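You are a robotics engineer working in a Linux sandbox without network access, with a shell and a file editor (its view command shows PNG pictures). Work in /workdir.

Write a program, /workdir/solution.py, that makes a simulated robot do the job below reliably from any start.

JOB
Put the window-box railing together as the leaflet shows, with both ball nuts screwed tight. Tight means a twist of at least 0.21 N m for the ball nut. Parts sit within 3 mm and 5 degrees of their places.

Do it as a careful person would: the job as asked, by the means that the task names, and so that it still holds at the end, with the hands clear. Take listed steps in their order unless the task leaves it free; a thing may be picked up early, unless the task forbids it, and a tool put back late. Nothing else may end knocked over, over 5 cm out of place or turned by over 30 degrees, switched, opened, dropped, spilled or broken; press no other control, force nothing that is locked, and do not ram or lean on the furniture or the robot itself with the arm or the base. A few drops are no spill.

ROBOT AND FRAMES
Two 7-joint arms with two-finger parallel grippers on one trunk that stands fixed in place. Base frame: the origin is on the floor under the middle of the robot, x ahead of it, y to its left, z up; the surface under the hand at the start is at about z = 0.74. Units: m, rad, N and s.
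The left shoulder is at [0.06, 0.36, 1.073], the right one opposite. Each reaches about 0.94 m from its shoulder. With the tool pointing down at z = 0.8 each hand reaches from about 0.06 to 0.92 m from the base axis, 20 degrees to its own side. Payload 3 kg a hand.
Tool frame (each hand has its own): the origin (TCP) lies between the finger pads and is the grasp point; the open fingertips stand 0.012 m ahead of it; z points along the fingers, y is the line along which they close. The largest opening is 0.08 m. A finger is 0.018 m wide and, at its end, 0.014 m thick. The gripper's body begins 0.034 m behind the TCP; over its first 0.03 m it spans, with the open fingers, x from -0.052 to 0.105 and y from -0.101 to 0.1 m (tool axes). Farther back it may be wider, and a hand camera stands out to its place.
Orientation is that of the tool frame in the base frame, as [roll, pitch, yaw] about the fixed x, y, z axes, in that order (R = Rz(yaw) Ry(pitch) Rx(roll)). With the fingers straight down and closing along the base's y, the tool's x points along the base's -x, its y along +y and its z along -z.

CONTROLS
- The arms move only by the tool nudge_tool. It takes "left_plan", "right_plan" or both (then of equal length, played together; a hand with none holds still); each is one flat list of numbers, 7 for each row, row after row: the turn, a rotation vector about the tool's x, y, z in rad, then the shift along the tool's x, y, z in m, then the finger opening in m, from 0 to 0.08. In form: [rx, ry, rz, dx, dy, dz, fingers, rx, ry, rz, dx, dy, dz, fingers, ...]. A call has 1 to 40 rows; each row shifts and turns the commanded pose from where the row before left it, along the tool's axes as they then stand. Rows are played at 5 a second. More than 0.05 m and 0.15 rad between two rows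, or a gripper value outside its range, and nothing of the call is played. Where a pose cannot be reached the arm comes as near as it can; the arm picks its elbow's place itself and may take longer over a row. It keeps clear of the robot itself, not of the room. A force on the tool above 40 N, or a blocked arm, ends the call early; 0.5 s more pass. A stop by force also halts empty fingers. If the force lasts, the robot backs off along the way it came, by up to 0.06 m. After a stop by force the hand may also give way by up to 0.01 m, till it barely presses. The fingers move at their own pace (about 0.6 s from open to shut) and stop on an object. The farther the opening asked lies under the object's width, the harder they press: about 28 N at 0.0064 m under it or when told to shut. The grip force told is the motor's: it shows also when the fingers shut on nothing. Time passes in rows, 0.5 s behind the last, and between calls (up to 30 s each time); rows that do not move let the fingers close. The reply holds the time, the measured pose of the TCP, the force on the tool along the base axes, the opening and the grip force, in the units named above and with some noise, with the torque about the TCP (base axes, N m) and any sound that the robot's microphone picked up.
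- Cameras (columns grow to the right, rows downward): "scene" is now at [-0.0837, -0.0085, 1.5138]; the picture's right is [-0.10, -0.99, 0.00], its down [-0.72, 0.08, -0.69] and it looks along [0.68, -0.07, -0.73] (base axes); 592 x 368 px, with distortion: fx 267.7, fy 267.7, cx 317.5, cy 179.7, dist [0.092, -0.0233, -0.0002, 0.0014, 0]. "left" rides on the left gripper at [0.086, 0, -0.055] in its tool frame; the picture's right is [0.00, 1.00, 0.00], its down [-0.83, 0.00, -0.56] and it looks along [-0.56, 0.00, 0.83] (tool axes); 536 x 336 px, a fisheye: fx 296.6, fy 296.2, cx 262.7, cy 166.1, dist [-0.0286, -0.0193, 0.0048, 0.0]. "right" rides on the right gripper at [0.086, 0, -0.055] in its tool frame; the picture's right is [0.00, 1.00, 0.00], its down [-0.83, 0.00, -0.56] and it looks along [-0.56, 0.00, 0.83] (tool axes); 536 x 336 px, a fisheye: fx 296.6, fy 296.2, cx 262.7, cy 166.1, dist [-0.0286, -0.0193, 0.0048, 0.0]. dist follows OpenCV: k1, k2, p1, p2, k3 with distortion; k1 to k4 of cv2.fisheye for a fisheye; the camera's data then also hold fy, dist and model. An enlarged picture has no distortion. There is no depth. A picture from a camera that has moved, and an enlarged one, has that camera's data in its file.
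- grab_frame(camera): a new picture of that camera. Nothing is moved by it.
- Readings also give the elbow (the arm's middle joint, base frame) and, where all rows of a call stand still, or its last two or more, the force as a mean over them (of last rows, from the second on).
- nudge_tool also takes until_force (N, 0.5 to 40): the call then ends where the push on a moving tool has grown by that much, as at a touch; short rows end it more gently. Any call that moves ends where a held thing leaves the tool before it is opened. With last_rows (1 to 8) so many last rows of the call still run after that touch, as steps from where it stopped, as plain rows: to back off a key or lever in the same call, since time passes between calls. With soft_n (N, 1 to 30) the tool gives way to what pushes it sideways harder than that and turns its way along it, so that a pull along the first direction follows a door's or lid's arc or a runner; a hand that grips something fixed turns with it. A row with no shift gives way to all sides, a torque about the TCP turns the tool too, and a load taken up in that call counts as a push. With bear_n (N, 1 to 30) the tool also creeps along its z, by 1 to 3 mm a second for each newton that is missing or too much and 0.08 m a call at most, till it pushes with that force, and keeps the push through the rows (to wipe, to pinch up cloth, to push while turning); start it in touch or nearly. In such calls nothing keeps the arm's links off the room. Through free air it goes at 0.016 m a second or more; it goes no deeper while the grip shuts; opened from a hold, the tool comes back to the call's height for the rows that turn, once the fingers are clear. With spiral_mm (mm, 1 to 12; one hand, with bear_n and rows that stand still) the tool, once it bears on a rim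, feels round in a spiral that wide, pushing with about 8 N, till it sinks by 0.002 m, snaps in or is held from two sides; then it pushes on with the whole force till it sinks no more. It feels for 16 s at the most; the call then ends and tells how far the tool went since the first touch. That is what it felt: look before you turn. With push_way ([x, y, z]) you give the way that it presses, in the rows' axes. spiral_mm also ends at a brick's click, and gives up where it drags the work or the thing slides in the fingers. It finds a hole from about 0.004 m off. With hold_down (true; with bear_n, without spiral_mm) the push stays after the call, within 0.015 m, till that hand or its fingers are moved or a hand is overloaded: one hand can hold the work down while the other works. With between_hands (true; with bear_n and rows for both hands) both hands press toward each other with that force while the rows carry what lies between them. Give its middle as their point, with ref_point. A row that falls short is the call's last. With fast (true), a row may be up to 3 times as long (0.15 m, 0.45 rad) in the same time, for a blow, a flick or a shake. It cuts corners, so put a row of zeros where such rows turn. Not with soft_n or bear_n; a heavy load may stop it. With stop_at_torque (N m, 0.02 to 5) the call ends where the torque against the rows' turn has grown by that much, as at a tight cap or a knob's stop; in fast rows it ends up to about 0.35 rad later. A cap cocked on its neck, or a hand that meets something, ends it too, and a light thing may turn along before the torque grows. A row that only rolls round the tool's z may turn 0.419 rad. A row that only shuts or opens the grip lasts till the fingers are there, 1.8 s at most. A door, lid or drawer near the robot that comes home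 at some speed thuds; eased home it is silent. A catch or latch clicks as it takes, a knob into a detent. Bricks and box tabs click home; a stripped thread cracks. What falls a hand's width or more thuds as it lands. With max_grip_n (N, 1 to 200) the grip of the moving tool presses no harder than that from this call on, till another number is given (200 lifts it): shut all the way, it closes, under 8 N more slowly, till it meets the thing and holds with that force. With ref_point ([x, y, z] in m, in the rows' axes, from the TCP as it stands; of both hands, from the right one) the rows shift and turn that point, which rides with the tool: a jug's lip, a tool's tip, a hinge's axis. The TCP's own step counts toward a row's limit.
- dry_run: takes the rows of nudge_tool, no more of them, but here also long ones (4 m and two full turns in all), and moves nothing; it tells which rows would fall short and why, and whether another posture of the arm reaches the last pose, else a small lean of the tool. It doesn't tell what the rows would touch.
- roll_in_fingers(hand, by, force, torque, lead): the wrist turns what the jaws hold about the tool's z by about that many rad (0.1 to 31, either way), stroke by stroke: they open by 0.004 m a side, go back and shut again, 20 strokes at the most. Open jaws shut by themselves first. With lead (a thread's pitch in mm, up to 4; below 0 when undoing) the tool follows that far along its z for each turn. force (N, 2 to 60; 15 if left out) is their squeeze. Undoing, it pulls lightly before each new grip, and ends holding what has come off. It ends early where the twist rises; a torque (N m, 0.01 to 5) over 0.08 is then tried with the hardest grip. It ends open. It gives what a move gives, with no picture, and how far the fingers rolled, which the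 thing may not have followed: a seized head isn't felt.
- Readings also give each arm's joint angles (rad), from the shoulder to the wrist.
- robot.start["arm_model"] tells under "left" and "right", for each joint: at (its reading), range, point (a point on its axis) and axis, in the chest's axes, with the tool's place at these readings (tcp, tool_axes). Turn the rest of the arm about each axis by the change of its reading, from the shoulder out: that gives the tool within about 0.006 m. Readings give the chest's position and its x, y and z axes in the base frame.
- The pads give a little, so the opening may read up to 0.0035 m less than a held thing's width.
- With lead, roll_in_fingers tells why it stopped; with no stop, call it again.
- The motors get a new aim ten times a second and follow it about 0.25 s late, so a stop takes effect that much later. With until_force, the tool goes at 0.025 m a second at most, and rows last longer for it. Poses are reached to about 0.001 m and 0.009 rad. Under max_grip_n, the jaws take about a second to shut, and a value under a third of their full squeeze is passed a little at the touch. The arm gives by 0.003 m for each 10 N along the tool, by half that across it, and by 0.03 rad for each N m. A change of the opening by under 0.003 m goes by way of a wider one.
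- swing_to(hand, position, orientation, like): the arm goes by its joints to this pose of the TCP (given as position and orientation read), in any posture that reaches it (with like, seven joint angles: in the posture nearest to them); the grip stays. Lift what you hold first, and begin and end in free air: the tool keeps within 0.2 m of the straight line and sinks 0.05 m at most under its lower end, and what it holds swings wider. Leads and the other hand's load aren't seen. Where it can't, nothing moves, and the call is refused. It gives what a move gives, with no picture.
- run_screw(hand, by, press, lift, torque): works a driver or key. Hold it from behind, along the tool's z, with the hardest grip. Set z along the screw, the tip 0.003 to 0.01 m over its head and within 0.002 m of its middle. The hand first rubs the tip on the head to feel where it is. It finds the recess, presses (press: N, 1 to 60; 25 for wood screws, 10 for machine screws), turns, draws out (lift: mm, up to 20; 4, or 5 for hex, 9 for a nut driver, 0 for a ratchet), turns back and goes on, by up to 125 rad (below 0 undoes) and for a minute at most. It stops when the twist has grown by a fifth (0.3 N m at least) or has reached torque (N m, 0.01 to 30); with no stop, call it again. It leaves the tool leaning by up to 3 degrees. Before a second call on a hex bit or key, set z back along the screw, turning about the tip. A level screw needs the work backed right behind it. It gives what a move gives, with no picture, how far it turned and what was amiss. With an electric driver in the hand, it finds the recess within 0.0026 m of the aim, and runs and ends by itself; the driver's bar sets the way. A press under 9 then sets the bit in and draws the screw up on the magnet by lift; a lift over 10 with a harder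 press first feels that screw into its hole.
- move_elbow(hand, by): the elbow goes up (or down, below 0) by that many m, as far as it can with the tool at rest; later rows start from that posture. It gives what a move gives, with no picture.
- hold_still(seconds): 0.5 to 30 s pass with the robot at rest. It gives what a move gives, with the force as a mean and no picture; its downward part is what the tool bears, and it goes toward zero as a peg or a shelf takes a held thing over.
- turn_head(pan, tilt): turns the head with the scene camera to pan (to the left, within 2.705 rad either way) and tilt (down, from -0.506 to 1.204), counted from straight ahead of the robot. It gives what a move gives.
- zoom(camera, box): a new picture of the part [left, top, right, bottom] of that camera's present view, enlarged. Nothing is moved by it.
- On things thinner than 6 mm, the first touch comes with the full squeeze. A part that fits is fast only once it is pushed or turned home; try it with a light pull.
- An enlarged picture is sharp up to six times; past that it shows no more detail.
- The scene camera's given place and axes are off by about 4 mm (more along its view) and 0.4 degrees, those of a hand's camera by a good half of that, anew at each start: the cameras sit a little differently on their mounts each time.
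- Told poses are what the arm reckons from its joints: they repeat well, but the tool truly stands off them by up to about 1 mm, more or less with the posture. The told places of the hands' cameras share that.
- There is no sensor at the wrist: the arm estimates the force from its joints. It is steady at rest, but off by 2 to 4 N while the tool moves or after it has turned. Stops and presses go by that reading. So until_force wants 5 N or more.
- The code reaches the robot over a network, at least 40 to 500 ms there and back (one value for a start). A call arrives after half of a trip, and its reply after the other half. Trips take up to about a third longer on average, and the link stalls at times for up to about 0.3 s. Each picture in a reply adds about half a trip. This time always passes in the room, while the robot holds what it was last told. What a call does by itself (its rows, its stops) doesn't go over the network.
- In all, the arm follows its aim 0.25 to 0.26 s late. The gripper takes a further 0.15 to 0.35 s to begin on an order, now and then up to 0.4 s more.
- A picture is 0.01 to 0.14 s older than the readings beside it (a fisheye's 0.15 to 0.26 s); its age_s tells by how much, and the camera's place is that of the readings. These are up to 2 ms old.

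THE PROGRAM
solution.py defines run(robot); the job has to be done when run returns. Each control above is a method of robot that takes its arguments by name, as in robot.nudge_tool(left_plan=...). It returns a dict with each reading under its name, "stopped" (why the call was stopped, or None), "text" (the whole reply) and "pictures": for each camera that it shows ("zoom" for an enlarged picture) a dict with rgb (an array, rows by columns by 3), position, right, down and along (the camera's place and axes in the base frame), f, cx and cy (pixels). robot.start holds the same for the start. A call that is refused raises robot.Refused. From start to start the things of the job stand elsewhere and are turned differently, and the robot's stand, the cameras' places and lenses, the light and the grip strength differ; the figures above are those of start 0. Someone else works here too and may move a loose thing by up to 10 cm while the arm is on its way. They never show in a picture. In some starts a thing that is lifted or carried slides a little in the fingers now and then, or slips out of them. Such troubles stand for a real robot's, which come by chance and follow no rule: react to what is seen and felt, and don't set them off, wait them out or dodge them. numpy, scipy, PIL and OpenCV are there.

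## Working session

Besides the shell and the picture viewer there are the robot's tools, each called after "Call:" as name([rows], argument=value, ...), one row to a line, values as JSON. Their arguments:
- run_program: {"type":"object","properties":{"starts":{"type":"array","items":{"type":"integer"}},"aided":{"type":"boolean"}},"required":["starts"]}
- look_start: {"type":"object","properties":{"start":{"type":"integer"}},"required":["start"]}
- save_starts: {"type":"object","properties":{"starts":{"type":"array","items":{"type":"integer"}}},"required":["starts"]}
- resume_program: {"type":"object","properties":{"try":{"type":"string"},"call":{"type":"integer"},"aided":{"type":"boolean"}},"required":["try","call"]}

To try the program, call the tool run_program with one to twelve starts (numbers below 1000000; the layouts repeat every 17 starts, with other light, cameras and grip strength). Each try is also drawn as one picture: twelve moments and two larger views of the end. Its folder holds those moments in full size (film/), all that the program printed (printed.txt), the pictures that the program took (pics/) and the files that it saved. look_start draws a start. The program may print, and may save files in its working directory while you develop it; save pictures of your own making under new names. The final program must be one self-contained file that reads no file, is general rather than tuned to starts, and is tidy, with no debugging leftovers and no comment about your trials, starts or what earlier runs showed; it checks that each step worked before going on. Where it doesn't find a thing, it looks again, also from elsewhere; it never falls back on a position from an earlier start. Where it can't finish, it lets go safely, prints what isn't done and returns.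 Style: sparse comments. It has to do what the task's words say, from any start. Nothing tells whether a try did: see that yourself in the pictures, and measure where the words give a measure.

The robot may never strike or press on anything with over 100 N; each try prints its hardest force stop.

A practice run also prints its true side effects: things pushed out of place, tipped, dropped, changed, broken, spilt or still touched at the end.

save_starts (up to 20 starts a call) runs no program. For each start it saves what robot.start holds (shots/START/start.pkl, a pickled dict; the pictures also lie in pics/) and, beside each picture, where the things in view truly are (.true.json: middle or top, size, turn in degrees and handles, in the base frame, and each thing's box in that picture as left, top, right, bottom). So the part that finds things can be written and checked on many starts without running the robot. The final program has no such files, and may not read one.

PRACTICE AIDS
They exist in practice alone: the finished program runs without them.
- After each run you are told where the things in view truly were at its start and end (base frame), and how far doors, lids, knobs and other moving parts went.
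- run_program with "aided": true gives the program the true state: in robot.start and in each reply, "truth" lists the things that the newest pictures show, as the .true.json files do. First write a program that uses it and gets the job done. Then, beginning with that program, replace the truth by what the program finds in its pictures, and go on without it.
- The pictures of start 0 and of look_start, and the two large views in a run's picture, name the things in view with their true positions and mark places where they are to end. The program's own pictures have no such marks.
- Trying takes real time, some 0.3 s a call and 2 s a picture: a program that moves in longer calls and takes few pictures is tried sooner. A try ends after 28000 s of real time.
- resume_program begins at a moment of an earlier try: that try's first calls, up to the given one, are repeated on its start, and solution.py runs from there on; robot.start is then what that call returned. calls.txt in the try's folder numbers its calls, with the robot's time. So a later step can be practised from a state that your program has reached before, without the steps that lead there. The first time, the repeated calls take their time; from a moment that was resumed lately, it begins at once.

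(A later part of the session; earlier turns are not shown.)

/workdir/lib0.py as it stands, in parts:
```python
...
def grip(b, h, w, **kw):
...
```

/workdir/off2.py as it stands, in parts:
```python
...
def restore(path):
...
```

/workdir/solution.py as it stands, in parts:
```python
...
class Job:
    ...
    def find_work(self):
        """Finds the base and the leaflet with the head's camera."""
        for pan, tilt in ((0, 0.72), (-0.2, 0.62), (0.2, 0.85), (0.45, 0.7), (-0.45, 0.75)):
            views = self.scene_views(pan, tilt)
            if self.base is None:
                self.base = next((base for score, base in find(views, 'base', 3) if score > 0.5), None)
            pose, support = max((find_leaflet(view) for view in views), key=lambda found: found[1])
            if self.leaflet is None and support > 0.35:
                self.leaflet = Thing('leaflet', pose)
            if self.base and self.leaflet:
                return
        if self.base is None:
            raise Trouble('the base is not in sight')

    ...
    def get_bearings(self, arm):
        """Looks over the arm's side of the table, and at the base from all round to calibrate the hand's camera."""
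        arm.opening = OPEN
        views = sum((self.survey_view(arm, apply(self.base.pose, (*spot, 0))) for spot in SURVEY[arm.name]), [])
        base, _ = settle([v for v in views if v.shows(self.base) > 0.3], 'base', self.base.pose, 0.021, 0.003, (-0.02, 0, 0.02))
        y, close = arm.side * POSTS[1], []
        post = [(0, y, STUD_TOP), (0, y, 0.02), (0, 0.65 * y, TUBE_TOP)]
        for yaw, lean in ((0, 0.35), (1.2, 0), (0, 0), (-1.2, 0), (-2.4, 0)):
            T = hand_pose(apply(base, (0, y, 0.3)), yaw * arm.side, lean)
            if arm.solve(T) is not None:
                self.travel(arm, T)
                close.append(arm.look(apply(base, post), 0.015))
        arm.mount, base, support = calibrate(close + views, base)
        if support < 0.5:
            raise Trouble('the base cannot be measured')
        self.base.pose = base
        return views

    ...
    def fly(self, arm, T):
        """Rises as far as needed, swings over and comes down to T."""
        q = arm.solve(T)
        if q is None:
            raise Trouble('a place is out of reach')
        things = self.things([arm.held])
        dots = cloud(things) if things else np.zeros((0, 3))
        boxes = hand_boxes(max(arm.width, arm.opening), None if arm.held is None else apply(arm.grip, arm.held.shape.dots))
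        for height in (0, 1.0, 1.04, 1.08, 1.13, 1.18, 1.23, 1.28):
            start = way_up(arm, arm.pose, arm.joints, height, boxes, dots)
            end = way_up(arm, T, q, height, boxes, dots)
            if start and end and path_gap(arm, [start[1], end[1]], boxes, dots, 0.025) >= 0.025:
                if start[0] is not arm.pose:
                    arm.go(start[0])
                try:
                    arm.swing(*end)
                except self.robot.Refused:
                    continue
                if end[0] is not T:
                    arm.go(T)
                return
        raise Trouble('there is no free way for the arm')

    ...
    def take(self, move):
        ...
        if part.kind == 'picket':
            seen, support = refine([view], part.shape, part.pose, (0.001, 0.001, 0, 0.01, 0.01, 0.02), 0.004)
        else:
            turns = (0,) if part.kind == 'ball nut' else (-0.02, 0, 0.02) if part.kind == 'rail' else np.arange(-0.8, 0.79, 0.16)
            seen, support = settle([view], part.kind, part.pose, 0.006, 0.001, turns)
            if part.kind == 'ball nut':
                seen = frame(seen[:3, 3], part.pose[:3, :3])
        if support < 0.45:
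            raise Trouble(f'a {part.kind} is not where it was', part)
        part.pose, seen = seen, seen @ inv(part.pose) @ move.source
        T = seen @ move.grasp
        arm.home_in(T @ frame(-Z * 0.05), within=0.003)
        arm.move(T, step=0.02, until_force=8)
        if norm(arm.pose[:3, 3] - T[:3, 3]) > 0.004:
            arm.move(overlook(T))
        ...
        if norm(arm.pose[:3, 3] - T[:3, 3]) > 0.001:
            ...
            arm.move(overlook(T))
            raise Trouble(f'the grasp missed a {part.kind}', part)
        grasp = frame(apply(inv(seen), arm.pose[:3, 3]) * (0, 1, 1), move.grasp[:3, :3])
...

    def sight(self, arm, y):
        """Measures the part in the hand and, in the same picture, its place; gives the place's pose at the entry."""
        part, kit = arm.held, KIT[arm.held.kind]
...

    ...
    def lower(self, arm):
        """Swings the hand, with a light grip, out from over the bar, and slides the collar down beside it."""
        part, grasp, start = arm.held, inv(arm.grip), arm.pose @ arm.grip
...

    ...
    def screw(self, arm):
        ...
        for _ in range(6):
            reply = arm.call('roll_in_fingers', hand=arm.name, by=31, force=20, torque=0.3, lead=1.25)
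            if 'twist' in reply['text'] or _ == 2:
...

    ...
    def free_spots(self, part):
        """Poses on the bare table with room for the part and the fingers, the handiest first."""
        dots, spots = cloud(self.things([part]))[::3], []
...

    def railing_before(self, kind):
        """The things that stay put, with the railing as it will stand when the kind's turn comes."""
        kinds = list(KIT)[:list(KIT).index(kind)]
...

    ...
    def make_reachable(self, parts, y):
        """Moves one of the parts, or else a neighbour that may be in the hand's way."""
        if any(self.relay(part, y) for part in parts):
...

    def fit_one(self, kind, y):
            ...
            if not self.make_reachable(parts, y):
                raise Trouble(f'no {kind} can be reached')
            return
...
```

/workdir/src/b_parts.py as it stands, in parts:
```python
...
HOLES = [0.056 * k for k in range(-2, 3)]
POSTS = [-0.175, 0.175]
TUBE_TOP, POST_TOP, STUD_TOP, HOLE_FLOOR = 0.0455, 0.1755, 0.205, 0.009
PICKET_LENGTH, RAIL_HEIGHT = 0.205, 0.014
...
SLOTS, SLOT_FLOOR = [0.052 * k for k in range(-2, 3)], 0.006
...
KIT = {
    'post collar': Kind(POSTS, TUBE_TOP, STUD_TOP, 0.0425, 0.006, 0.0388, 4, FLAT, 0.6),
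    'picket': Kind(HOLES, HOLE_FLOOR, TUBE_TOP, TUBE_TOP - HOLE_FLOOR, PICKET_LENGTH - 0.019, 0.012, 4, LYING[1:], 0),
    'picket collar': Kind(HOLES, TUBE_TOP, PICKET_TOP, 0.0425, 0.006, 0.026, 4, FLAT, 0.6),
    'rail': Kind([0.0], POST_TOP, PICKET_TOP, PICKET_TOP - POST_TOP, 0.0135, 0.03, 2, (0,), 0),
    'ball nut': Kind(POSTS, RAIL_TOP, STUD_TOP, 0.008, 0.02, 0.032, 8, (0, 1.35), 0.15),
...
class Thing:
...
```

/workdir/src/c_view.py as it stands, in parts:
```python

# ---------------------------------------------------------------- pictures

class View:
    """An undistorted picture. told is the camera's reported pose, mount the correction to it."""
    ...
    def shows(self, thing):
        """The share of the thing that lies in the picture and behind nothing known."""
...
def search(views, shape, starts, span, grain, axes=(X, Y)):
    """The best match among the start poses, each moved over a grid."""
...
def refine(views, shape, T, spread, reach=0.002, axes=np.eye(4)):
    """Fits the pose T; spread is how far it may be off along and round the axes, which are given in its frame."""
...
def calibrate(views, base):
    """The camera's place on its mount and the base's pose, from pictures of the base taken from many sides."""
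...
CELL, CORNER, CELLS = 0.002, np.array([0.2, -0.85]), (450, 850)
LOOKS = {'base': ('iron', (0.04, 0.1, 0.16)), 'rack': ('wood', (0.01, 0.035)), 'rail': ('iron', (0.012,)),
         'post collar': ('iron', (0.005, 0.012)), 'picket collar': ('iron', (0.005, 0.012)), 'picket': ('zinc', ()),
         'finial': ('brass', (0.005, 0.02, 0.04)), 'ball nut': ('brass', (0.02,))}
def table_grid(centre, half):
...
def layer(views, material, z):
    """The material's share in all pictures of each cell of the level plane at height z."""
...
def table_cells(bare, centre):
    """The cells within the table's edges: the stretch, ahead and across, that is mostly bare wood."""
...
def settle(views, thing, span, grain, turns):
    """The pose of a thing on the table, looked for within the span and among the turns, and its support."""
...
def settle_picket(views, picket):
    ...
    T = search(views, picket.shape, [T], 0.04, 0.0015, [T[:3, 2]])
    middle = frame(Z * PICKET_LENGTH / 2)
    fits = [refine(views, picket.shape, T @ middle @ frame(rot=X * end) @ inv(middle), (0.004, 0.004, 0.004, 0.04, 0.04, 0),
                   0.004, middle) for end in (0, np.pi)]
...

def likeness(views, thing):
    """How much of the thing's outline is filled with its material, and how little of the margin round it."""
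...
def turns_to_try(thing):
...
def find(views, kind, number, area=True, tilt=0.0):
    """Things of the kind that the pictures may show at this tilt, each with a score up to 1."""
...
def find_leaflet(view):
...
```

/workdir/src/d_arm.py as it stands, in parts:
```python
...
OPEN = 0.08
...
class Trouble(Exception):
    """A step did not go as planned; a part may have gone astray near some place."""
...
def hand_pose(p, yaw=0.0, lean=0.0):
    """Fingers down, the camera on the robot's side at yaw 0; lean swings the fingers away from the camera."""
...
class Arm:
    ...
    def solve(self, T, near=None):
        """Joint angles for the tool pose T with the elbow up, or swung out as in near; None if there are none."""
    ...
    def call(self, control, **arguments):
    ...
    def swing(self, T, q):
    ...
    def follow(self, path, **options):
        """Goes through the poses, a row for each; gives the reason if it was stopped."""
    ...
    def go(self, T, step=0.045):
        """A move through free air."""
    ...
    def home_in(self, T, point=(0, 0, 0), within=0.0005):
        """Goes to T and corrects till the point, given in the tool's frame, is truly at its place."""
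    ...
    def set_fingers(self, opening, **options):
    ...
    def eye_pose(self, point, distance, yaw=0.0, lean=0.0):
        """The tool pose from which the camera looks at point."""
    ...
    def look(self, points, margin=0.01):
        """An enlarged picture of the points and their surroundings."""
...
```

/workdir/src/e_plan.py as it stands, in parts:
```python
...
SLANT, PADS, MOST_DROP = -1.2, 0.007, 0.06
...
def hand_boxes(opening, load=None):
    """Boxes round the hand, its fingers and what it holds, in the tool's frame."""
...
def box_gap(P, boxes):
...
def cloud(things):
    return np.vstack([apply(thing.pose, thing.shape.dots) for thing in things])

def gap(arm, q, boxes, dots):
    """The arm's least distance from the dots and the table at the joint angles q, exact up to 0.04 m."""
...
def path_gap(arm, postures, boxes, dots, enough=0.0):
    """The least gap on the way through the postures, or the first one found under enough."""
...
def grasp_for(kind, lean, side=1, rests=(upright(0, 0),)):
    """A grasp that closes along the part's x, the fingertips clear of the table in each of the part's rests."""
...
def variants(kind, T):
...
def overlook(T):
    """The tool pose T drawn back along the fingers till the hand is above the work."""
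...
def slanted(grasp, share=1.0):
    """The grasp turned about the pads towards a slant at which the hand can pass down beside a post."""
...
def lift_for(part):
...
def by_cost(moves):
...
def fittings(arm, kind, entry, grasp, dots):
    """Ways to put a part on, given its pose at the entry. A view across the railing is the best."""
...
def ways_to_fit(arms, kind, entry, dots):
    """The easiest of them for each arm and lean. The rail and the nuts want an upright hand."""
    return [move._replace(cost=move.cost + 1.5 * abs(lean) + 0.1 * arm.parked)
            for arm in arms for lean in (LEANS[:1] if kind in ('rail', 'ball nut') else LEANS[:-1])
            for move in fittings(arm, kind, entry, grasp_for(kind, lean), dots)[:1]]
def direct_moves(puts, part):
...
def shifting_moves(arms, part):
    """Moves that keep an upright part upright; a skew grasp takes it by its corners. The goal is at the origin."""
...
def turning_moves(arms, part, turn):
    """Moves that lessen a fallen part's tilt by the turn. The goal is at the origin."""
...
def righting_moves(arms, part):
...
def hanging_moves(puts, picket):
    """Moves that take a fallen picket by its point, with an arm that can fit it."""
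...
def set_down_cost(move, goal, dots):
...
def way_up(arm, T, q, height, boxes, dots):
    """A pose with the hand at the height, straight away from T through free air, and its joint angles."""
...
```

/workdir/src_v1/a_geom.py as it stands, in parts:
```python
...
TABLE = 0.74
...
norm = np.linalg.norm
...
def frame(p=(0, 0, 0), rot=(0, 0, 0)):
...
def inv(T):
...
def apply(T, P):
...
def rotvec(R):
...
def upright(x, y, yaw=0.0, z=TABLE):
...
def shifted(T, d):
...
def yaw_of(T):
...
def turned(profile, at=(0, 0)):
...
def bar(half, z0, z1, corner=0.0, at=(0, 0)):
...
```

```bash
cd /workdir && cat > src/f_job.py <<'EOF'


# ---------------------------------------------------------------- the job

SURVEY = {'right': [(-0.1, -0.22), (-0.1, -0.46), (0.11, -0.46), (0.13, -0.2), (0.15, -0.03)],
          'left': [(-0.1, 0.05), (-0.1, 0.42), (0.11, 0.36), (0.15, 0.08)]}
TWIST = 0.35
PATIENCE = 25


class Job:
    def __init__(self, robot):
        self.robot = robot
        self.arms = [Arm(robot, 'right'), Arm(robot, 'left')]
        self.base = self.rack = self.leaflet = self.table = self.bare = None
        self.loose, self.fitted, self.bad_grasps, self.doubts = [], {}, [], []

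    # ---- what is where

    def things(self, but=()):
        everything = [self.base, self.rack, self.leaflet, *self.loose, *self.fitted.values()]
        return [thing for thing in everything if thing is not None and thing not in but]

    def obstacles(self, part=None):
        return cloud(self.things([part]))

    def place(self, kind, y, level='seat'):
        return self.base.pose @ frame((0, y, getattr(KIT[kind], level)))

    def missing(self):
        have = [thing.kind for thing in self.things()]
        return {kind: len(KIT[kind].places) - have.count(kind) for kind in KIT if len(KIT[kind].places) > have.count(kind)}

    def is_new(self, thing):
        core = thing.shape.bounds.mean(1) + 0.7 * (thing.shape.bounds - thing.shape.bounds.mean(1))
        return thing.kind in self.missing() and box_gap(apply(inv(thing.pose), self.obstacles()), core) > 0

    def prepare(self, views, but=()):
        prepare(views, table_grid(self.base.pose[:2, 3] if self.base else (0.62, 0), (0.21, 0.5)), self.things(but))
        return views

    def scene_views(self, pan, tilt):
        self.robot.turn_head(pan=pan, tilt=tilt)
        self.robot.hold_still(seconds=0.5)
        lens = self.robot.start['pictures']['scene']
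        boxes = [np.array([left, -0.4, left + 0.9, 0.4]) * lens['f'] + [lens['cx'], lens['cy']] * 2 for left in (-0.7, -0.2)]
        return self.prepare([View(self.robot.zoom(camera='scene', box=[int(v) for v in box])['pictures']['zoom'])
                             for box in boxes])

    def find_work(self):
        """Finds the base and the leaflet with the head's camera."""
        for pan, tilt in ((0, 0.72), (-0.2, 0.62), (0.2, 0.85), (0.45, 0.7), (-0.45, 0.75)):
            views = self.scene_views(pan, tilt)
            if self.base is None:
                self.base = next((base for score, base in find(views, 'base', 3) if score > 0.5), None)
            pose, support = max((find_leaflet(view) for view in views), key=lambda found: found[1])
            if self.leaflet is None and support > 0.35:
                self.leaflet = Thing('leaflet', pose)
            if self.base and self.leaflet:
                return
        if self.base is None:
            raise Trouble('the base is not in sight')

    def survey_view(self, arm, spot, distance=0.45):
        for lean in (-0.3, -0.15, 0, 0.15, 0.3):
            T = arm.eye_pose((*spot[:2], TABLE), distance, 0, lean)
            T = shifted(T, Z * max(0, 1.07 - T[2, 3]))
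            if arm.solve(T) is not None:
                arm.opening = OPEN
                self.travel(arm, T)
                return [arm.look((*spot[:2], TABLE), 0.2)]
        return []

    def get_bearings(self, arm):
        """Looks over the arm's side of the table, and at the base from all round to calibrate the hand's camera."""
        views = sum((self.survey_view(arm, apply(self.base.pose, (*spot, 0))) for spot in SURVEY[arm.name]), [])
        base, _ = settle([v for v in views if v.shows(self.base) > 0.3], self.base, 0.021, 0.003, (-0.02, 0, 0.02))
        y, close = arm.side * POSTS[1], []
        post = [(0, y, STUD_TOP), (0, y, 0.02), (0, 0.65 * y, TUBE_TOP)]
        for yaw, lean in ((0, 0.35), (1.2, 0), (0, 0), (-1.2, 0), (-2.4, 0)):
            T = hand_pose(apply(base, (0, y, 0.3)), yaw * arm.side, lean)
            if arm.solve(T) is not None:
                self.travel(arm, T)
                close.append(arm.look(apply(base, post), 0.015))
        arm.mount, base, support = calibrate(close + views, base)
        if support < 0.5:
            raise Trouble('the base cannot be measured')
        self.base.pose = base
        return views

    def find_pickets(self, views):
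        """Finds the rack and the pickets that stand in it."""
        if 'picket' in self.missing() and not any(part.kind == 'picket' for part in self.loose):
            found = find(self.prepare(views, [self.rack]), 'rack', 2, self.table)
            self.rack = next((rack for score, rack in found if score > 0.3), self.rack)
        for x in SLOTS if self.rack and 'picket' in self.missing() else ():
            picket = Thing('picket', self.rack.pose @ frame((x, 0, SLOT_FLOOR)))
            if all(norm(picket.middle - other.middle) > 0.02 for other in self.loose):
                showing = [v for v in self.prepare(views) if v.shows(picket) > 0.4]
                if showing:
                    pose = search(showing, picket.shape, [picket.pose], 0.009, 0.0015)
                    picket.pose, support = refine(showing, picket.shape, pose, (0.002, 0.002, 0, 0.01, 0.01, 0))
                    if support > 0.5 and likeness(showing, picket) > 0.2 and 'picket' in self.missing():
                        self.loose.append(picket)

    def survey(self):
        for arm in self.arms:
            self.park(arm)
        self.find_work()
        views = sum((self.get_bearings(arm) for arm in self.arms), [])
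        self.table = table_cells(layer(self.prepare(views), 'table', 0), self.base.pose[:2, 3])
        self.find_pickets(views)
        for kinds in (['rail'], ['post collar', 'ball nut', 'picket collar', 'finial']):
            self.prepare(views)
            found = sum((find(views, kind, len(KIT[kind].places) + 3, self.table) for kind in kinds), [])
            for score, thing in sorted(found, key=lambda f: -f[0]):
                if score > 0.45 and self.is_new(thing):
                    self.loose.append(thing)
        self.bare = layer(self.prepare(views), 'table', 0) * self.table
        self.look_round(self.rack.middle if self.rack and 'picket' in self.missing() else self.base.middle)

    def inspect(self, arm, thing, views):
        """Close pictures settle which way a thing lies that the wide ones showed; gives a score and the thing."""
        if thing.kind == 'picket':
            ends = self.prepare([arm.look(apply(thing.pose, Z * z), 0.02) for z in (0, PICKET_LENGTH)])
            thing.pose, support = point_picket(views, ends, thing)
            return support, thing
        if thing.kind != 'rail':
            views = self.prepare([arm.look(thing.corners, 0.025)])
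        area = norm(CORNER + CELL * np.indices(CELLS).transpose(1, 2, 0) - thing.middle[:2], axis=2) < 0.015
        return max(((0, thing), *(f for tilt in KIT[thing.kind].rests for f in find(views, thing.kind, 1, area, tilt))),
                   key=lambda f: f[0])

    def find_strays(self, arm, views):
        """Adds the missing parts that the last picture shows, whichever way up they lie."""
        self.find_pickets(views)
        self.prepare(views)
        found = [f for kind, count in self.missing().items() for tilt in KIT[kind].rests
                 for f in find(views, kind, count + 2, self.table, tilt)]
        tried = []
        for score, thing in sorted(found, key=lambda f: -f[0]):
            again = any(other.kind == thing.kind and norm(other.middle - thing.middle) < 0.02 for other in tried)
            if score > 0.35 and not again and self.is_new(thing) and views[-1].shows(thing) > 0.6:
                tried.append(thing)
                score, thing = self.inspect(arm, thing, views)
                if score > 0.55 and self.is_new(thing):
                    self.loose.append(thing)

    def look_round(self, near):
        """Looks for missing parts, first where they were seen last, then all over the table."""
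        nearest = min(self.arms, key=lambda arm: norm(arm.points[0] - near) + 0.15 * arm.parked)
        spots = [(arm, apply(self.base.pose, (*spot, 0))) for arm in self.arms for spot in SURVEY[arm.name]]
        spots += [(arm, spot + (0.05, -0.07 * arm.side, 0)) for arm, spot in spots]
        spots.sort(key=lambda s: norm(s[1] - near) + 0.3 * (s[0] is not nearest))
        views = []
        for arm, spot in [(nearest, near + (0, side, 0)) for side in (0, 0.1, -0.1)] + spots:
            for view in self.survey_view(arm, spot, 0.38) if self.missing() else ():
                views = views[-2:] + [view]
                self.find_strays(arm, views)

    # ---- getting about

    def park(self, arm):
        if not arm.parked:
            self.fly(arm, hand_pose((0.3, arm.side * 0.62, 1.15), arm.side * 0.6))
            arm.parked = True

    def travel(self, arm, T):
        for other in self.arms:
            if other is not arm:
                self.park(other)
        arm.parked = False
        self.fly(arm, T)

    def fly(self, arm, T):
        """Rises as far as needed, swings over and comes down to T."""
        q = arm.solve(T)
        if q is None:
            raise Trouble('a place is out of reach')
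        dots = self.obstacles(arm.held)
        boxes = hand_boxes(max(arm.width, arm.opening), None if arm.held is None else apply(arm.grip, arm.held.shape.dots))
        for room, height in itertools.product((0.025, 0.008), (0, 1.0, 1.04, 1.08, 1.13, 1.18, 1.23, 1.28)):
            start = way_up(arm, arm.pose, arm.joints, height, boxes, dots)
            end = way_up(arm, T, q, height, boxes, dots)
            if start and end and path_gap(arm, [start[1], end[1]], boxes, dots, room) >= room:
                if start[0] is not arm.pose:
                    arm.go(start[0])
                try:
                    arm.swing(*end)
                except self.robot.Refused:
                    continue
                if end[0] is not T:
                    arm.go(T)
                return
        raise Trouble('there is no free way for the arm')

    # ---- picking

    def aim(self, move):
        """Looks at the part from over it; gives its pose as the grasp sees it."""
        arm, part = move.arm, move.part
        view, = self.prepare([arm.look(part.corners, 0.02)], [part])
        before = part.pose
        if part.kind == 'picket':
            spread = (0.002, 0, 0.002, 0, 0.02, 0) if part.fallen else (0.001, 0.001, 0, 0.01, 0.01, 0.02)
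            part.pose, support = refine([view], part.shape, before, spread, 0.004)
        else:
            part.pose, support = settle([view], part, 0.006, 0.001, turns_to_try(part))
        if support < 0.45 or likeness([view], part) < 0.15:
            raise Trouble(f'a {part.kind} is not where it was', part)
        return part.pose @ inv(before) @ move.source

    def take(self, move):
        arm, part = move.arm, move.part
        self.travel(arm, overlook(move.source @ move.grasp))
        arm.opening = move.opening
        source = self.aim(move)
        T = source @ move.grasp
        arm.home_in(T @ frame(-Z * 0.05), within=0.003)
        for _ in range(3):
            before = norm(arm.pose[:3, 3] - T[:3, 3])
            arm.move(T, step=0.02, until_force=8)
            short = norm(arm.pose[:3, 3] - T[:3, 3])
            if short < 0.001 or short > before - 0.002:
                break
        if short < 0.004:
            arm.set_fingers(0, max_grip_n=5 if part.kind == 'picket' and part.fallen else 200)
        if short >= 0.004 or not KIT[part.kind].width - 0.004 < arm.width < move.opening - 0.006:
            self.bad_grasps.append(T)
            arm.set_fingers(move.opening, max_grip_n=200)
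            arm.move(overlook(T))
            raise Trouble(f'the grasp missed a {part.kind}', part)
        arm.held, arm.grip = part, inv(frame(apply(inv(source), arm.pose[:3, 3]) * (0, 1, 1), move.grasp[:3, :3]))
        arm.go(shifted(arm.pose, Z * lift_for(part)), step=0.015)

    def measure(self, arm, view, swing=0.16):
        """Finds how the part sits in the fingers, where it may have slid or turned."""
        part, T = arm.held, view.tool @ arm.grip
        self.prepare([view], [part])
        pads, step = frame(Z * KIT[part.kind].hold), min(0.08, 0.004 / part.shape.size)
        starts = [T @ pads @ frame(rot=X * a) @ inv(pads) for a in np.arange(-swing, swing + 1e-3, step)]
        slid = search([view], part.shape, starts, 0.009, 0.0015, T[:3, 1:3].T)
        fits = [refine([view], part.shape, U, (0.0006, 0.001, 0.001, 0.02, 0.004, 0.004), 0.003, pads) for U in (T, slid)]
        part.pose, support = fits[int(fits[1][1] > fits[0][1] + 0.08)]
        if support < 0.3:
            raise Trouble(f'a {part.kind} cannot be made out in the fingers', part)
        arm.grip = inv(view.tool) @ part.pose

    def hang(self, move, y):
        """Grips a picket firmly that has swung upright in the fingers; gives the move that takes it on from there."""
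        arm = move.arm
        arm.set_fingers(0, max_grip_n=200)
        pads = apply(arm.pose @ arm.grip, Z * KIT['picket'].hold)
        arm.grip = inv(arm.pose) @ upright(*pads[:2], yaw_of(move.source), pads[2] - KIT['picket'].hold)
        self.measure(arm, arm.look(apply(arm.pose @ arm.grip, bar(0.06, 0, PICKET_LENGTH))), 0.7)
        moves = fittings(arm, 'picket', self.place('picket', y, 'entry'), inv(arm.grip), self.obstacles(move.part))
        if not moves:
            raise Trouble('a picket hangs too crooked', move.part)
        return moves[0]._replace(part=move.part)

    # ---- fitting

    def sight(self, arm, y):
        """Measures the part in the hand and, in the same picture, its place; gives the place's pose at the entry."""
        part = arm.held
        entry = self.place(part.kind, y, 'entry')
        target = self.fitted['picket', y] if part.kind in ('picket collar', 'finial') else self.base
        view = arm.look(np.vstack([apply(arm.pose @ arm.grip, part.shape.corners),
                                   apply(entry, bar(0.02, -0.045 * (part.kind != 'picket'), 0))]), 0.004)
        self.measure(arm, view)
        self.prepare([view], [target])
        if target is self.base:
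            point = np.array([0, y, KIT[part.kind].entry])
            pose, support = refine([view], target.shape, target.pose, (0.002, 0.002, 0, 0, 0, 0.002), 0.003, frame(point))
        else:
            point = Z * PICKET_LENGTH
            pose, support = refine([view], target.shape, target.pose, (0.0005, 0.0005, 0, 0.012, 0.012, 0.02), 0.003)
        if support < 0.4:
            raise Trouble(f'the place for a {part.kind} cannot be made out', part)
        return frame(apply(pose, point), entry[:3, :3])

    def insert(self, move, y):
        """Puts the part on as deep as the hand can from above; gives its pose at the entry."""
        arm, kind, kit = move.arm, move.part.kind, KIT[move.part.kind]
        turn = frame(rot=(inv(self.base.pose) @ move.goal)[:3, :3])
        aside = -0.055 * X * (kind == 'rail')
        beyond = 0.003 * (kit.entry - kit.depth < kit.seat + 0.001)
        for attempt in range(4):
            above = shifted(self.place(kind, y, 'entry'), Z * 0.025 + aside) @ turn @ inv(arm.grip)
            arm.go(above) if attempt else self.travel(arm, above)
            entry = self.sight(arm, y) @ turn
            foot = arm.grip[:3, 3]
            arm.home_in(shifted(entry, Z * 0.004) @ inv(arm.grip), foot)
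            for step, force in ((0.005, 10), (0.002, 14)):
                arm.move(shifted(entry, -Z * (kit.depth + beyond)) @ inv(arm.grip), step=step, until_force=force)
                sunk = entry[2, 3] - apply(arm.pose, foot)[2]
                if sunk > kit.depth - 0.0025:
                    return entry
            arm.go(shifted(arm.pose, Z * (sunk + 0.025)), step=0.01)
        raise Trouble(f'a {kind} does not go on', move.part)

    def lower(self, arm):
        """Swings the hand, with a light grip, out from over the bar, and slides the collar down beside it."""
        part, grasp, start = arm.held, inv(arm.grip), arm.pose @ arm.grip
        arm.set_fingers(0, max_grip_n=5)
        arm.follow([shifted(start, -Z * 0.008 * min(t, 1)) @ slanted(grasp, t)
                    for t in (*np.linspace(0.04, 1.04, 26), 1.02, 1)])
        arm.grip = inv(slanted(grasp))
        boxes, dots = hand_boxes(arm.width + 0.011), self.obstacles(part)
        for drop in np.arange(0, MOST_DROP + 0.001, 0.005):
            T = shifted(start, Z * (TABLE + TUBE_TOP + drop - start[2, 3])) @ slanted(grasp)
            q = arm.solve(T, arm.joints)
            if q is not None and gap(arm, q, boxes, dots) > 0.005:
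                break
        arm.move(T, step=0.01, until_force=12, max_grip_n=10)

    def screw(self, arm, entry):
        """Runs the nut down its stud till the twist has risen to TWIST."""
        part, arm.held = arm.held, None
        T = shifted(entry, -Z * KIT['ball nut'].depth) @ grasp_for('ball nut', 0)
        if norm(rotvec(inv(arm.pose) @ T)) > 0.04:
            arm.set_fingers(0.04)
            arm.home_in(T)
        for _ in range(8):
            stopped = arm.call('roll_in_fingers', hand=arm.name, by=31, force=20, torque=TWIST, lead=1.25)['stopped']
            if stopped:
                break
        arm.opening = arm.width
        arm.move(arm.pose @ frame(-Z * 0.055))
        if 'twist' not in (stopped or ''):
            raise Trouble('a ball nut does not get tight', part, entry[:3, 3])

    def let_go(self, arm):
        part = arm.held
        part.pose, arm.held = arm.pose @ arm.grip, None
        arm.set_fingers(arm.width + 0.011, max_grip_n=200)
        arm.move(arm.pose @ frame(-Z * 0.055))

    def seated(self, arm, kind, y):
        """The part, if it shows at its place from where the hand is or from another side."""
        part = Thing(kind, self.place(kind, y))
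        spread = (0.0005, 0.0005, 0.002, 0.01, 0.01, 0.02) if kind == 'picket' else (0.001, 0.001, 0.003, 0, 0, 0.05)
        for T in (arm.pose, *(arm.eye_pose(part.middle, 0.33, yaw, 0.1) for yaw in (0.25, -0.25))):
            if T is arm.pose or arm.solve(T) is not None:
                if T is not arm.pose:
                    self.travel(arm, T)
                view, = self.prepare([arm.look(part.corners, 0.01)])
                pose, support = refine([view], part.shape, part.pose, spread, 0.003)
                if support > 0.55 and abs(pose[2, 3] - part.pose[2, 3]) < 0.003:
                    return Thing(kind, pose)
        return None

    def fit(self, move, y):
        arm, part = move.arm, move.part
        self.take(move)
        try:
            entry = self.insert(self.hang(move, y) if move.goal is None else move, y)
            if part.kind == 'ball nut':
                self.screw(arm, entry)
            else:
                if 'collar' in part.kind:
                    self.lower(arm)
                self.let_go(arm)
        except Trouble as trouble:
            if arm.held:
                self.put_back(move)
            elif part.kind != 'ball nut' and norm((trouble.near - self.place(part.kind, y)[:3, 3])[:2]) < 0.04:
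                self.free_hands()
                self.loose.remove(part)
                fallen_in = self.seated(arm, part.kind, y)
                if fallen_in:
                    self.fitted[part.kind, y] = fallen_in
                    return
            raise
        self.loose.remove(part)
        self.fitted[part.kind, y] = Thing(part.kind, self.place(part.kind, y))
        self.confirm(arm, part.kind, y)

    def confirm(self, arm, kind, y):
        """Checks the part just fitted. One that shows neither there nor anywhere else is taken to be on, with a doubt."""
        part = self.fitted.pop((kind, y))
        count = len(self.loose)
        seen = self.seated(arm, kind, y)
        if seen is None:
            self.look_round(part.middle)
            if any(other.kind == kind for other in self.loose[count:]):
                return
            self.doubts.append(f'a {kind} may not sit right')
        self.fitted[kind, y] = seen or part

    # ---- moving parts to where they can be taken

    def set_down(self, move):
        arm, part = move.arm, move.part
        self.travel(arm, shifted(move.goal, Z * (0.06 if part.kind == 'picket' else 0.04)) @ inv(arm.grip))
        arm.home_in(shifted(move.goal, Z * 0.04) @ inv(arm.grip), arm.grip[:3, 3], 0.001)
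        arm.move(shifted(move.goal, -Z * 0.003) @ inv(arm.grip), step=0.005, until_force=7)
        self.let_go(arm)

    def put_back(self, move):
        goal = move.source
        if move.part.kind == 'picket' and move.goal is None:
            slots = [self.rack.pose @ frame((x, 0, SLOT_FLOOR)) for x in SLOTS]
            goal = min((T for slot in slots for T in variants('picket', slot)),
                       key=lambda T: set_down_cost(move._replace(grasp=inv(move.arm.grip)), T, self.obstacles(move.part)))
        self.set_down(move._replace(goal=goal))

    def free_spots(self, part, dots):
        """Poses on the bare table with room for the part and the fingers, the handiest first."""
        spots, half = [], np.ptp(part.shape.corners, axis=0) / 2
        half = half[:2] if not part.fallen else np.full(2, half.max() + 0.01)
        floor = np.mgrid[-half[0] - 0.015:half[0] + 0.015:0.004, -half[1] - 0.015:half[1] + 0.015:0.004, 0:1].reshape(3, -1).T
        box = np.array([[(*-half, 0), (*half, 0.05)]])
        yaws = (0, np.pi / 2, 0.8, -0.8) if part.kind == 'rail' else (0,)
        for x, y, yaw in itertools.product(np.arange(-0.22, 0.2, 0.025), np.arange(-0.5, 0.7, 0.035), yaws):
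            T = self.base.pose @ upright(x, y, yaw, 0)
            cells = ((apply(T, floor)[:, :2] - CORNER) / CELL).astype(int)
            if (cells >= 0).all() and (cells < CELLS).all() and self.bare[tuple(cells.T)].mean() > 0.9:
                room = box_gap(apply(inv(T), dots[::3]), box)
                crowd = sum(max(0, 0.12 - norm((other.middle - T[:3, 3])[:2])) for other in self.loose if other is not part)
                if room > 0.025 and norm((T[:3, 3] - part.middle)[:2]) > 0.03:
                    spots.append((np.hypot(x + 0.15, 0.4 * y) + 3 * max(0, 0.05 - room) + 2 * crowd, T))
        return [T for _, T in sorted(spots, key=lambda spot: spot[0])]

    def easiest(self, moves, dots, *bounds):
        """As easiest, but a grasp that has failed before counts as harder."""
        def failures(T):
            return sum(norm(T[:3, 3] - bad[:3, 3]) < 0.01 and norm(rotvec(inv(T) @ bad)) < 0.1 for bad in self.bad_grasps)

        return easiest([move._replace(cost=move.cost + 0.4 * failures(move.source @ move.grasp)) for move in moves], dots, *bounds)

    def relay(self, moves, suits):
        """Makes one of the moves, ending on a free spot at a pose that suits; tells whether there was a way."""
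        if not moves:
            return False
        part = moves[0].part
        dots = self.obstacles(part)
        moves = self.easiest(moves, dots, np.inf, 0.3)[:4]
        turns = 2 if part.kind == 'rail' else 8 if part.fallen else 4
        for spot in self.free_spots(part, dots)[:40] if moves else ():
            ends = [move._replace(goal=spot @ frame(rot=Z * 2 * np.pi * k / turns) @ move.goal) for move in moves for k in range(turns)]
            for move in by_cost(end._replace(cost=end.cost + set_down_cost(end, end.goal, dots)) for end in ends)[:3]:
                there = Thing(part.kind, move.goal @ (np.eye(4) if part.fallen else inv(move.source) @ part.pose))
                if move.cost < moves[0].cost + 0.9 and suits(there):
                    self.take(move)
                    self.set_down(move)
                    if part.fallen or np.isclose(move.source[2, 2], 1) is False or move.source[2, 2] < 0.9:
                        self.loose.remove(part)
                        self.look_round(move.goal[:3, 3])
                    else:
                        part.pose = there.pose
                    return True
        return False

    def railing_before(self, kind):
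        """The things that stay put, with the railing as it will stand when the kind's turn comes."""
        kinds = list(KIT)[:list(KIT).index(kind)]
        return cloud([thing for thing in self.things() if thing.kind not in KIT]
                     + [Thing(other, self.place(other, y)) for other in kinds for y in KIT[other].places])

    def handy(self, part):
        """Whether the part can be taken easily when its turn comes."""
        moves = [move for move in shifting_moves(self.arms, part) if move.cost < (0.1 if part.kind == 'ball nut' else 0.5)]
        return bool(easiest(moves, self.railing_before(part.kind), 0.8))

    def bring_forward(self, part, suits):
        """Stands the part up or moves it to a better spot; tells whether there was a way."""
        if not part.fallen:
            return self.relay(shifting_moves(self.arms, part), suits)
        if part.kind == 'picket':
            return False
        dots = self.obstacles(part)
        return (self.relay(righting_moves(self.arms, part), lambda there: True)
                or self.relay(turning_moves(self.arms, part, 0), lambda there: easiest(righting_moves(self.arms, there), dots, 1.5)))

    def make_reachable(self, parts, suits):
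        """Moves one of the parts, or else a neighbour that may be in the hand's way."""
        if any(self.bring_forward(part, suits) for part in parts):
            return True
        pairs = [(norm((other.middle - part.middle)[:2]), other, part) for part in parts for other in self.loose
                 if other not in parts and other.kind != 'picket']
        return any(self.bring_forward(other, lambda there: norm(there.middle - part.middle) > 0.14 and self.handy(there))
                   for distance, other, part in sorted(pairs, key=lambda pair: pair[0]) if distance < 0.13)

    def clear_the_way(self):
        """Moves forward one of the parts that the pickets would shut in; tells whether it did."""
        parts = [part for part in self.loose if part.kind != 'picket' and (part.fallen or not self.handy(part))]
        return self.make_reachable(parts, self.handy)

    # ---- the steps

    def advance(self, kind, y):
        """Makes one move towards having a part of the kind at the place y."""
        parts = [part for part in self.loose if part.kind == kind]
        if not parts:
            raise Trouble(f'a {kind} is not to be found', near=self.base.middle)
        if kind == 'picket' and y == HOLES[0] and self.clear_the_way():
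            return
        puts = ways_to_fit(self.arms, kind, self.place(kind, y, 'entry'), cloud([t for t in self.things() if t not in parts]))
        best = []
        for part in parts:
            if not part.fallen or kind == 'picket':
                moves = hanging_moves(puts, part) if part.fallen else direct_moves(puts, part)
                best = self.easiest(moves, self.obstacles(part), best[0].cost if best else np.inf) or best
        if best:
            self.fit(best[0], y)
        elif not self.make_reachable(parts, lambda there: easiest(direct_moves(puts, there), self.obstacles(), 1.5)):
            raise Trouble(f'no {kind} can be reached', near=parts[0].middle)

    def free_hands(self):
        for arm in self.arms:
            if arm.held:
                self.let_go(arm)
            elif arm.opening < 0.005:
                arm.set_fingers(0.05, max_grip_n=200)

    def recover(self, trouble):
        """Forgets what may have been moved, and looks for it."""
        self.free_hands()
        near = self.base.middle if trouble.near is None else trouble.near
        kind = trouble.part.kind if trouble.part else None
        self.loose = [part for part in self.loose if part is not trouble.part and not part.kind == kind == 'picket'
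                      and norm((part.middle - near)[:2]) > 0.06]
        self.look_round(near)

    def assemble(self):
        self.survey()
        troubles = 0
        for kind in KIT:
            for y in KIT[kind].places:
                while (kind, y) not in self.fitted:
                    try:
                        self.advance(kind, y)
                    except Trouble as trouble:
                        troubles += 1
                        if troubles > PATIENCE:
                            raise
                        self.recover(trouble)

    def finish(self):
        self.free_hands()
        for arm in self.arms:
            self.park(arm)


def run(robot):
    job = Job(robot)
    for stage in (job.assemble, job.finish):
        try:
            stage()
        except (Trouble, robot.Refused) as trouble:
            print('Stopped:', trouble)
    undone = [kind for kind in KIT for y in KIT[kind].places if (kind, y) not in job.fitted]
    notes = [f'{undone.count(kind)} x {kind} not fitted' for kind in KIT if kind in undone] + job.doubts
    print('Not done: ' + '; '.join(notes) if notes else 'The railing is assembled.')
EOF
python3 - <<'EOF'
s = open('/workdir/src/c_view.py').read()
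a = s.index("    middle = frame(Z * PICKET_LENGTH / 2)\n    fits")
b = s.index("def likeness")
s = s[:a] + '''    return refine(views, picket.shape, T, (0.004, 0.004, 0.004, 0.04, 0.04, 0), 0.004, frame(Z * PICKET_LENGTH / 2))


def point_picket(views, ends, picket):
    """The pose of a fallen picket with its point at the end where the close pictures of both ends show it."""
    middle = frame(Z * PICKET_LENGTH / 2)
    fits = [refine(ends, picket.shape, picket.pose @ middle @ frame(rot=Y * turn) @ inv(middle),
                   (0.003, 0.002, 0.004, 0.02, 0.02, 0.05), 0.005, middle) for turn in (0, np.pi)]
    T, _ = max(fits, key=lambda found: found[1])
    return refine(views + ends, picket.shape, T, (0.002, 0.002, 0.002, 0.02, 0.02, 0), 0.002, middle)


''' + s[b:]
open('/workdir/src/c_view.py', 'w').write(s)
s = open('/workdir/src/e_plan.py').read()
s = s.replace("return np.vstack([apply(thing.pose, thing.shape.dots) for thing in things])", "return np.vstack([np.zeros((0, 3))] + [apply(thing.pose, thing.shape.dots) for thing in things])")
open('/workdir/src/e_plan.py', 'w').write(s)
s = open('/workdir/src/f_job.py').read()
s = s.replace('''                if move.cost < moves[0].cost + 0.9 and suits(there):
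                    self.take(move)
                    self.set_down(move)
                    if part.fallen or np.isclose(move.source[2, 2], 1) is False or move.source[2, 2] < 0.9:
                        self.loose.remove(part)
                        self.look_round(move.goal[:3, 3])
                    else:
                        part.pose = there.pose
                    return True
        return False
''', '''                if move.cost < moves[0].cost + 0.9 and suits(there):
                    self.carry(move, there)
                    return True
        return False

    def carry(self, move, there):
        fallen = move.part.fallen
        self.take(move)
        self.set_down(move)
        move.part.pose = there.pose
        if fallen:
            self.loose.remove(move.part)
            self.look_round(there.middle)
''')
open('/workdir/src/f_job.py', 'w').write(s)
EOF
cat > t12.py <<'EOF'
from off2 import *
def dry(path):
    job = restore(path); t = time.time(); job.bad_grasps, job.doubts = [], []
    if getattr(job, 'table', None) is None: job.table = np.ones(CELLS, bool)
    for a in job.arms: a.parked = True
    out = []
    def d(move): return f"{move.part.kind[0:2] if 'collar' not in move.part.kind else move.part.kind[:2] + 'c'}{move.arm.name[0].upper()}{move.cost:.1f}"
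    def fit_(move, y):
        out.append(d(move)); job.loose.remove(move.part); job.fitted[move.part.kind, y] = Thing(move.part.kind, job.place(move.part.kind, y))
        for a in job.arms: a.parked = a is not move.arm
    def carry(move, there):
        out.append(f"[{d(move)} {(move.part.middle - job.base.pose[:3, 3])[:2].round(2)}>{(there.middle - job.base.pose[:3, 3])[:2].round(2)} t{time.time() - t:.0f}]"); move.part.pose = there.pose
        if len(out) > 45: raise Trouble('loop')
    job.fit, job.carry = fit_, carry
    try:
        for kind in KIT:
            for y in KIT[kind].places:
                while (kind, y) not in job.fitted: job.advance(kind, y)
    except Trouble as e: out.append(f'TROUBLE {e} {[(p.middle - job.base.pose[:3, 3])[:2].round(3) for p in job.loose if p.kind == kind]}')
    print(path.split('/')[1], job.base.pose[:2, 3].round(2), ' '.join(out), f'{time.time() - t:.0f}s', flush=True)
if __name__ == '__main__':
    for n in sys.argv[1:]:
        dry(sorted(glob.glob(f'runs/01[79]_start{n}/s*.state') or glob.glob(f'runs/009_start{n}/s*.state'))[0])
EOF
export OMP_NUM_THREADS=1 OPENBLAS_NUM_THREADS=1; (timeout 550 python3 t12.py 0 2 4 6 8 10 12 14 > /tmp/a.txt 2>&1 &) ; timeout 550 python3 t12.py 1 3 5 7 9 11 13 > /tmp/b.txt 2>&1; sleep 5; cat /tmp/a.txt /tmp/b.txt
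```

```text
019_start0 [0.69 0.05] pocR0.9 pocR1.2 [fiL1.8 [ 0.17 -0.05]>[-0.15  0.27] t5] [picL0.7 [0.13 0.04]>[-0.07  0.09] t9] [baR0.5 [ 0.   -0.24]>[-0.19 -0.15] t15] piL0.2 piL0.1 piL0.1 piL0.3 piL0.6 picL1.2 picL1.5 picR1.5 [picR0.8 [ 0.04 -0.31]>[-0.07  0.09] t28] picR1.3 TROUBLE no picket collar can be reached [array([ 0.113, -0.105])] 30s
017_start2 [ 0.59 -0.05] pocL0.9 pocR1.0 [picR0.7 [ 0.06 -0.25]>[-0.07 -0.08] t6] [fiR0.3 [ 0.23 -0.04]>[-0.2   0.16] t9] piL0.3 piL0.1 piL0.1 piL0.1 piL0.1 picL1.1 picL1.0 picR1.4 picR1.4 picR1.7 raR0.2 baR0.0 baR0.1 fiR0.2 fiR0.3 fiR0.3 fiR0.3 fiR0.3 23s
009_start4 [0.64 0.1 ] pocR0.9 [pocR0.3 [ 0.12 -0.55]>[-0.07  0.09] t2] pocL1.2 [fiR1.6 [ 0.15 -0.28]>[-0.07  0.09] t8] [baL1.6 [ 0.12 -0.12]>[-0.2   0.37] t12] piL0.1 piL0.1 piL0.0 piL0.0 TROUBLE a picket is not to be found [] 17s
019_start6 [0.59 0.05] pocR0.9 pocR0.8 [fiR0.0 [0.12 0.  ]>[-0.12 -0.01] t5] [baR0.1 [ 0.15 -0.05]>[-0.1   0.09] t8] piL0.2 piL0.1 piL0.1 piL0.1 piL0.1 picL1.3 picR1.2 picR1.1 picR1.3 picR1.4 raR0.3 baR0.1 baL0.6 fiL0.3 fiL0.4 fiL0.4 fiR0.4 fiR0.4 21s
019_start8 [ 0.64 -0.1 ] pocR0.9 pocR1.0 [fiR0.1 [ 0.11 -0.03]>[-0.07 -0.05] t5] [fiR1.0 [ 0.21 -0.04]>[-0.15  0.34] t8] piR0.6 piL0.3 piL0.1 piL0.1 piL0.1 picL1.3 picR1.4 picR1.5 picR1.4 picR1.1 raR0.2 baR0.0 baR0.1 fiR0.2 fiR0.3 fiR0.3 fiL0.4 fiL0.7 22s
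019_start10 [ 0.64 -0.  ] pocR1.0 [pocR0.4 [ 0.03 -0.44]>[-0.2   0.06] t3] pocR0.9 [raR0.3 [-0.11 -0.05]>[-0.2   0.06] t6] [fiL0.7 [ 0.09 -0.08]>[-0.07  0.02] t9] [fiR0.6 [ 0.09 -0.26]>[-0.17 -0.47] t13] piL0.2 piL0.1 piL0.1 piL0.1 piL0.1 picL1.3 picL1.3 picR1.2 picR1.3 picR1.4 raR0.2 baR0.0 [baR0.9 [ 0.04 -0.25]>[-0.17 -0.05] t27] baL0.1 fiR0.3 fiR0.3 fiR0.3 fiR0.3 fiR0.7 31s
019_start12 [ 0.69 -0.05] pocR1.0 [pocR1.1 [ 0.06 -0.26]>[-0.2   0.27] t3] pocR1.1 [picR2.5 [0.17 0.06]>[-0.15  0.27] t6] [fiR1.4 [ 0.13 -0.21]>[-0.2   0.13] t10] [picR0.4 [ 0.1 -0. ]>[-0.07 -0.08] t13] piL0.7 piL0.1 piL0.1 piL0.1 piL0.3 picL1.3 picL1.1 picR1.4 picR1.4 picR1.4 raR0.2 baR0.0 [baR0.0 [-0.   -0.47]>[-0.19 -0.08] t22] baL0.2 fiR0.3 fiR0.3 fiR0.4 fiR0.3 fiR0.5 25s
019_start14 [ 0.59 -0.  ] pocR0.9 [pocR1.7 [ 0.05 -0.25]>[-0.2   0.16] t5] pocR1.0 [raL0.7 [-0.09  0.02]>[-0.05  0.51] t8] [picR0.6 [ 0.11 -0.05]>[-0.15  0.16] t13] [fiL0.1 [0.09 0.03]>[-0.2   0.23] t16] piL0.2 piL0.1 piL0.1 piL0.1 piL0.1 picL1.0 picL1.0 picL1.1 picR1.2 picR1.7 raL0.3 baR0.1 baR0.3 fiR0.2 fiR0.3 fiR0.3 fiR0.4 fiL0.4 29s
019_start1 [ 0.69 -0.05] pocR1.0 [pocR1.8 [ 0.06 -0.24]>[-0.1   0.06] t4] pocR0.9 [picR1.7 [ 0.13 -0.14]>[-0.12  0.06] t10] [fiR0.5 [0.1  0.06]>[-0.04 -0.36] t14] [baR0.3 [ 0.12 -0.3 ]>[-0.19 -0.15] t17] piR0.5 piL0.2 piL0.1 piL0.1 piL0.0 picL1.3 picL1.4 picR1.3 picR1.0 picR1.5 raR0.2 baR0.0 baL0.2 fiR0.3 fiR0.3 fiR0.3 fiR0.3 fiR0.3 29s
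017_start3 [0.59 0.  ] pocR0.9 pocL1.0 [picL0.2 [0.12 0.04]>[-0.19 -0.26] t5] [fiR0.7 [ 0.08 -0.27]>[-0.2   0.23] t8] [fiR0.6 [ 0.2 -0. ]>[-0.07 -0.12] t16] [fiR0.2 [ 0.15 -0.37]>[-0.2   0.09] t23] piL0.1 piL0.1 piL0.1 piL0.1 piL0.1 picL1.0 picL1.1 picR1.2 picR1.1 picR1.1 [baR0.2 [-0.09  0.  ]>[-0.19 -0.26] t38] raR0.2 baR0.0 baR0.2 fiR0.2 fiR0.3 fiR0.3 fiL0.4 fiL0.8 43s
019_start5 [0.69 0.  ] pocR0.9 pocR1.0 [picR1.6 [ 0.1  -0.21]>[-0.07  0.09] t6] [fiL0.6 [0.1  0.01]>[-0.2   0.23] t10] [picR1.8 [ 0.14 -0.08]>[-0.04 -0.26] t18] piL0.3 piL0.1 piL0.1 piL0.1 piL0.1 picL1.5 picR1.3 picR1.3 picR1.3 picR1.4 raR0.2 baR0.0 [baR0.4 [ 0.12 -0.33]>[-0.2   0.02] t29] baL0.1 fiR0.3 fiR0.3 fiR0.3 fiR0.3 fiL0.4 33s
019_start7 [0.59 0.  ] pocR0.9 pocR0.9 [fiR0.0 [ 0.14 -0.04]>[-0.09 -0.08] t6] [baR0.8 [ 0.04 -0.25]>[-0.2  0.2] t10] piL0.2 piL0.1 piL0.1 piL0.1 piL0.1 picL1.3 picR1.2 picR1.0 [picR0.8 [ 0.15 -0.18]>[-0.17 -0.22] t20] picR1.0 [picR0.5 [ 0.15 -0.13]>[-0.17 -0.22] t23] picR1.1 raR0.2 baR0.0 baL0.1 fiL0.3 fiR0.4 fiR0.4 fiR0.8 fiR0.9 29s
019_start9 [0.64 0.  ] pocL1.6 [pocR0.9 [-0.06 -0.26]>[-0.2   0.23] t5] pocL0.9 [fiR1.2 [ 0.11 -0.25]>[-0.2   0.13] t11] [picR1.6 [ 0.06 -0.25]>[-0.2   0.23] t15] [picL0.4 [0.1  0.04]>[-0.07  0.09] t18] [picL0.3 [0.16 0.04]>[-0.09 -0.12] t20] [picR0.1 [-0.06 -0.4 ]>[ 0.01 -0.43] t27] [fiR0.1 [-0.13 -0.32]>[-0.09 -0.22] t39] piL0.1 piL0.1 piL0.1 piL0.1 TROUBLE a picket is not to be found [] 53s
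019_start11 [0.59 0.  ] pocR0.9 pocL1.2 [picR1.0 [ 0.12 -0.25]>[-0.2   0.27] t5] [baL0.1 [ 0.09 -0.05]>[-0.2   0.13] t8] piL0.1 piL0.1 piL0.1 piL0.1 piL0.1 picL1.0 picL1.0 picL1.1 picR1.5 picR1.4 raR0.2 baR0.0 baL0.1 fiR0.3 fiR0.3 fiR0.3 fiR0.3 fiR0.5 21s
019_start13 [ 0.59 -0.05] pocR0.9 pocR0.9 [fiR0.1 [0.16 0.02]>[-0.15  0.09] t4] [raL0.4 [0.1 0. ]>[-0.15  0.37] t6] piL0.3 piL0.1 piL0.1 piL0.1 piL0.1 picL1.1 picL1.1 picR1.4 picR1.5 [picR0.3 [ 0.05 -0.29]>[-0.14 -0.08] t14] picR1.0 raL0.3 baR0.1 baR0.1 fiR0.2 fiR0.3 fiR0.3 fiR0.3 fiR0.3 20s
```

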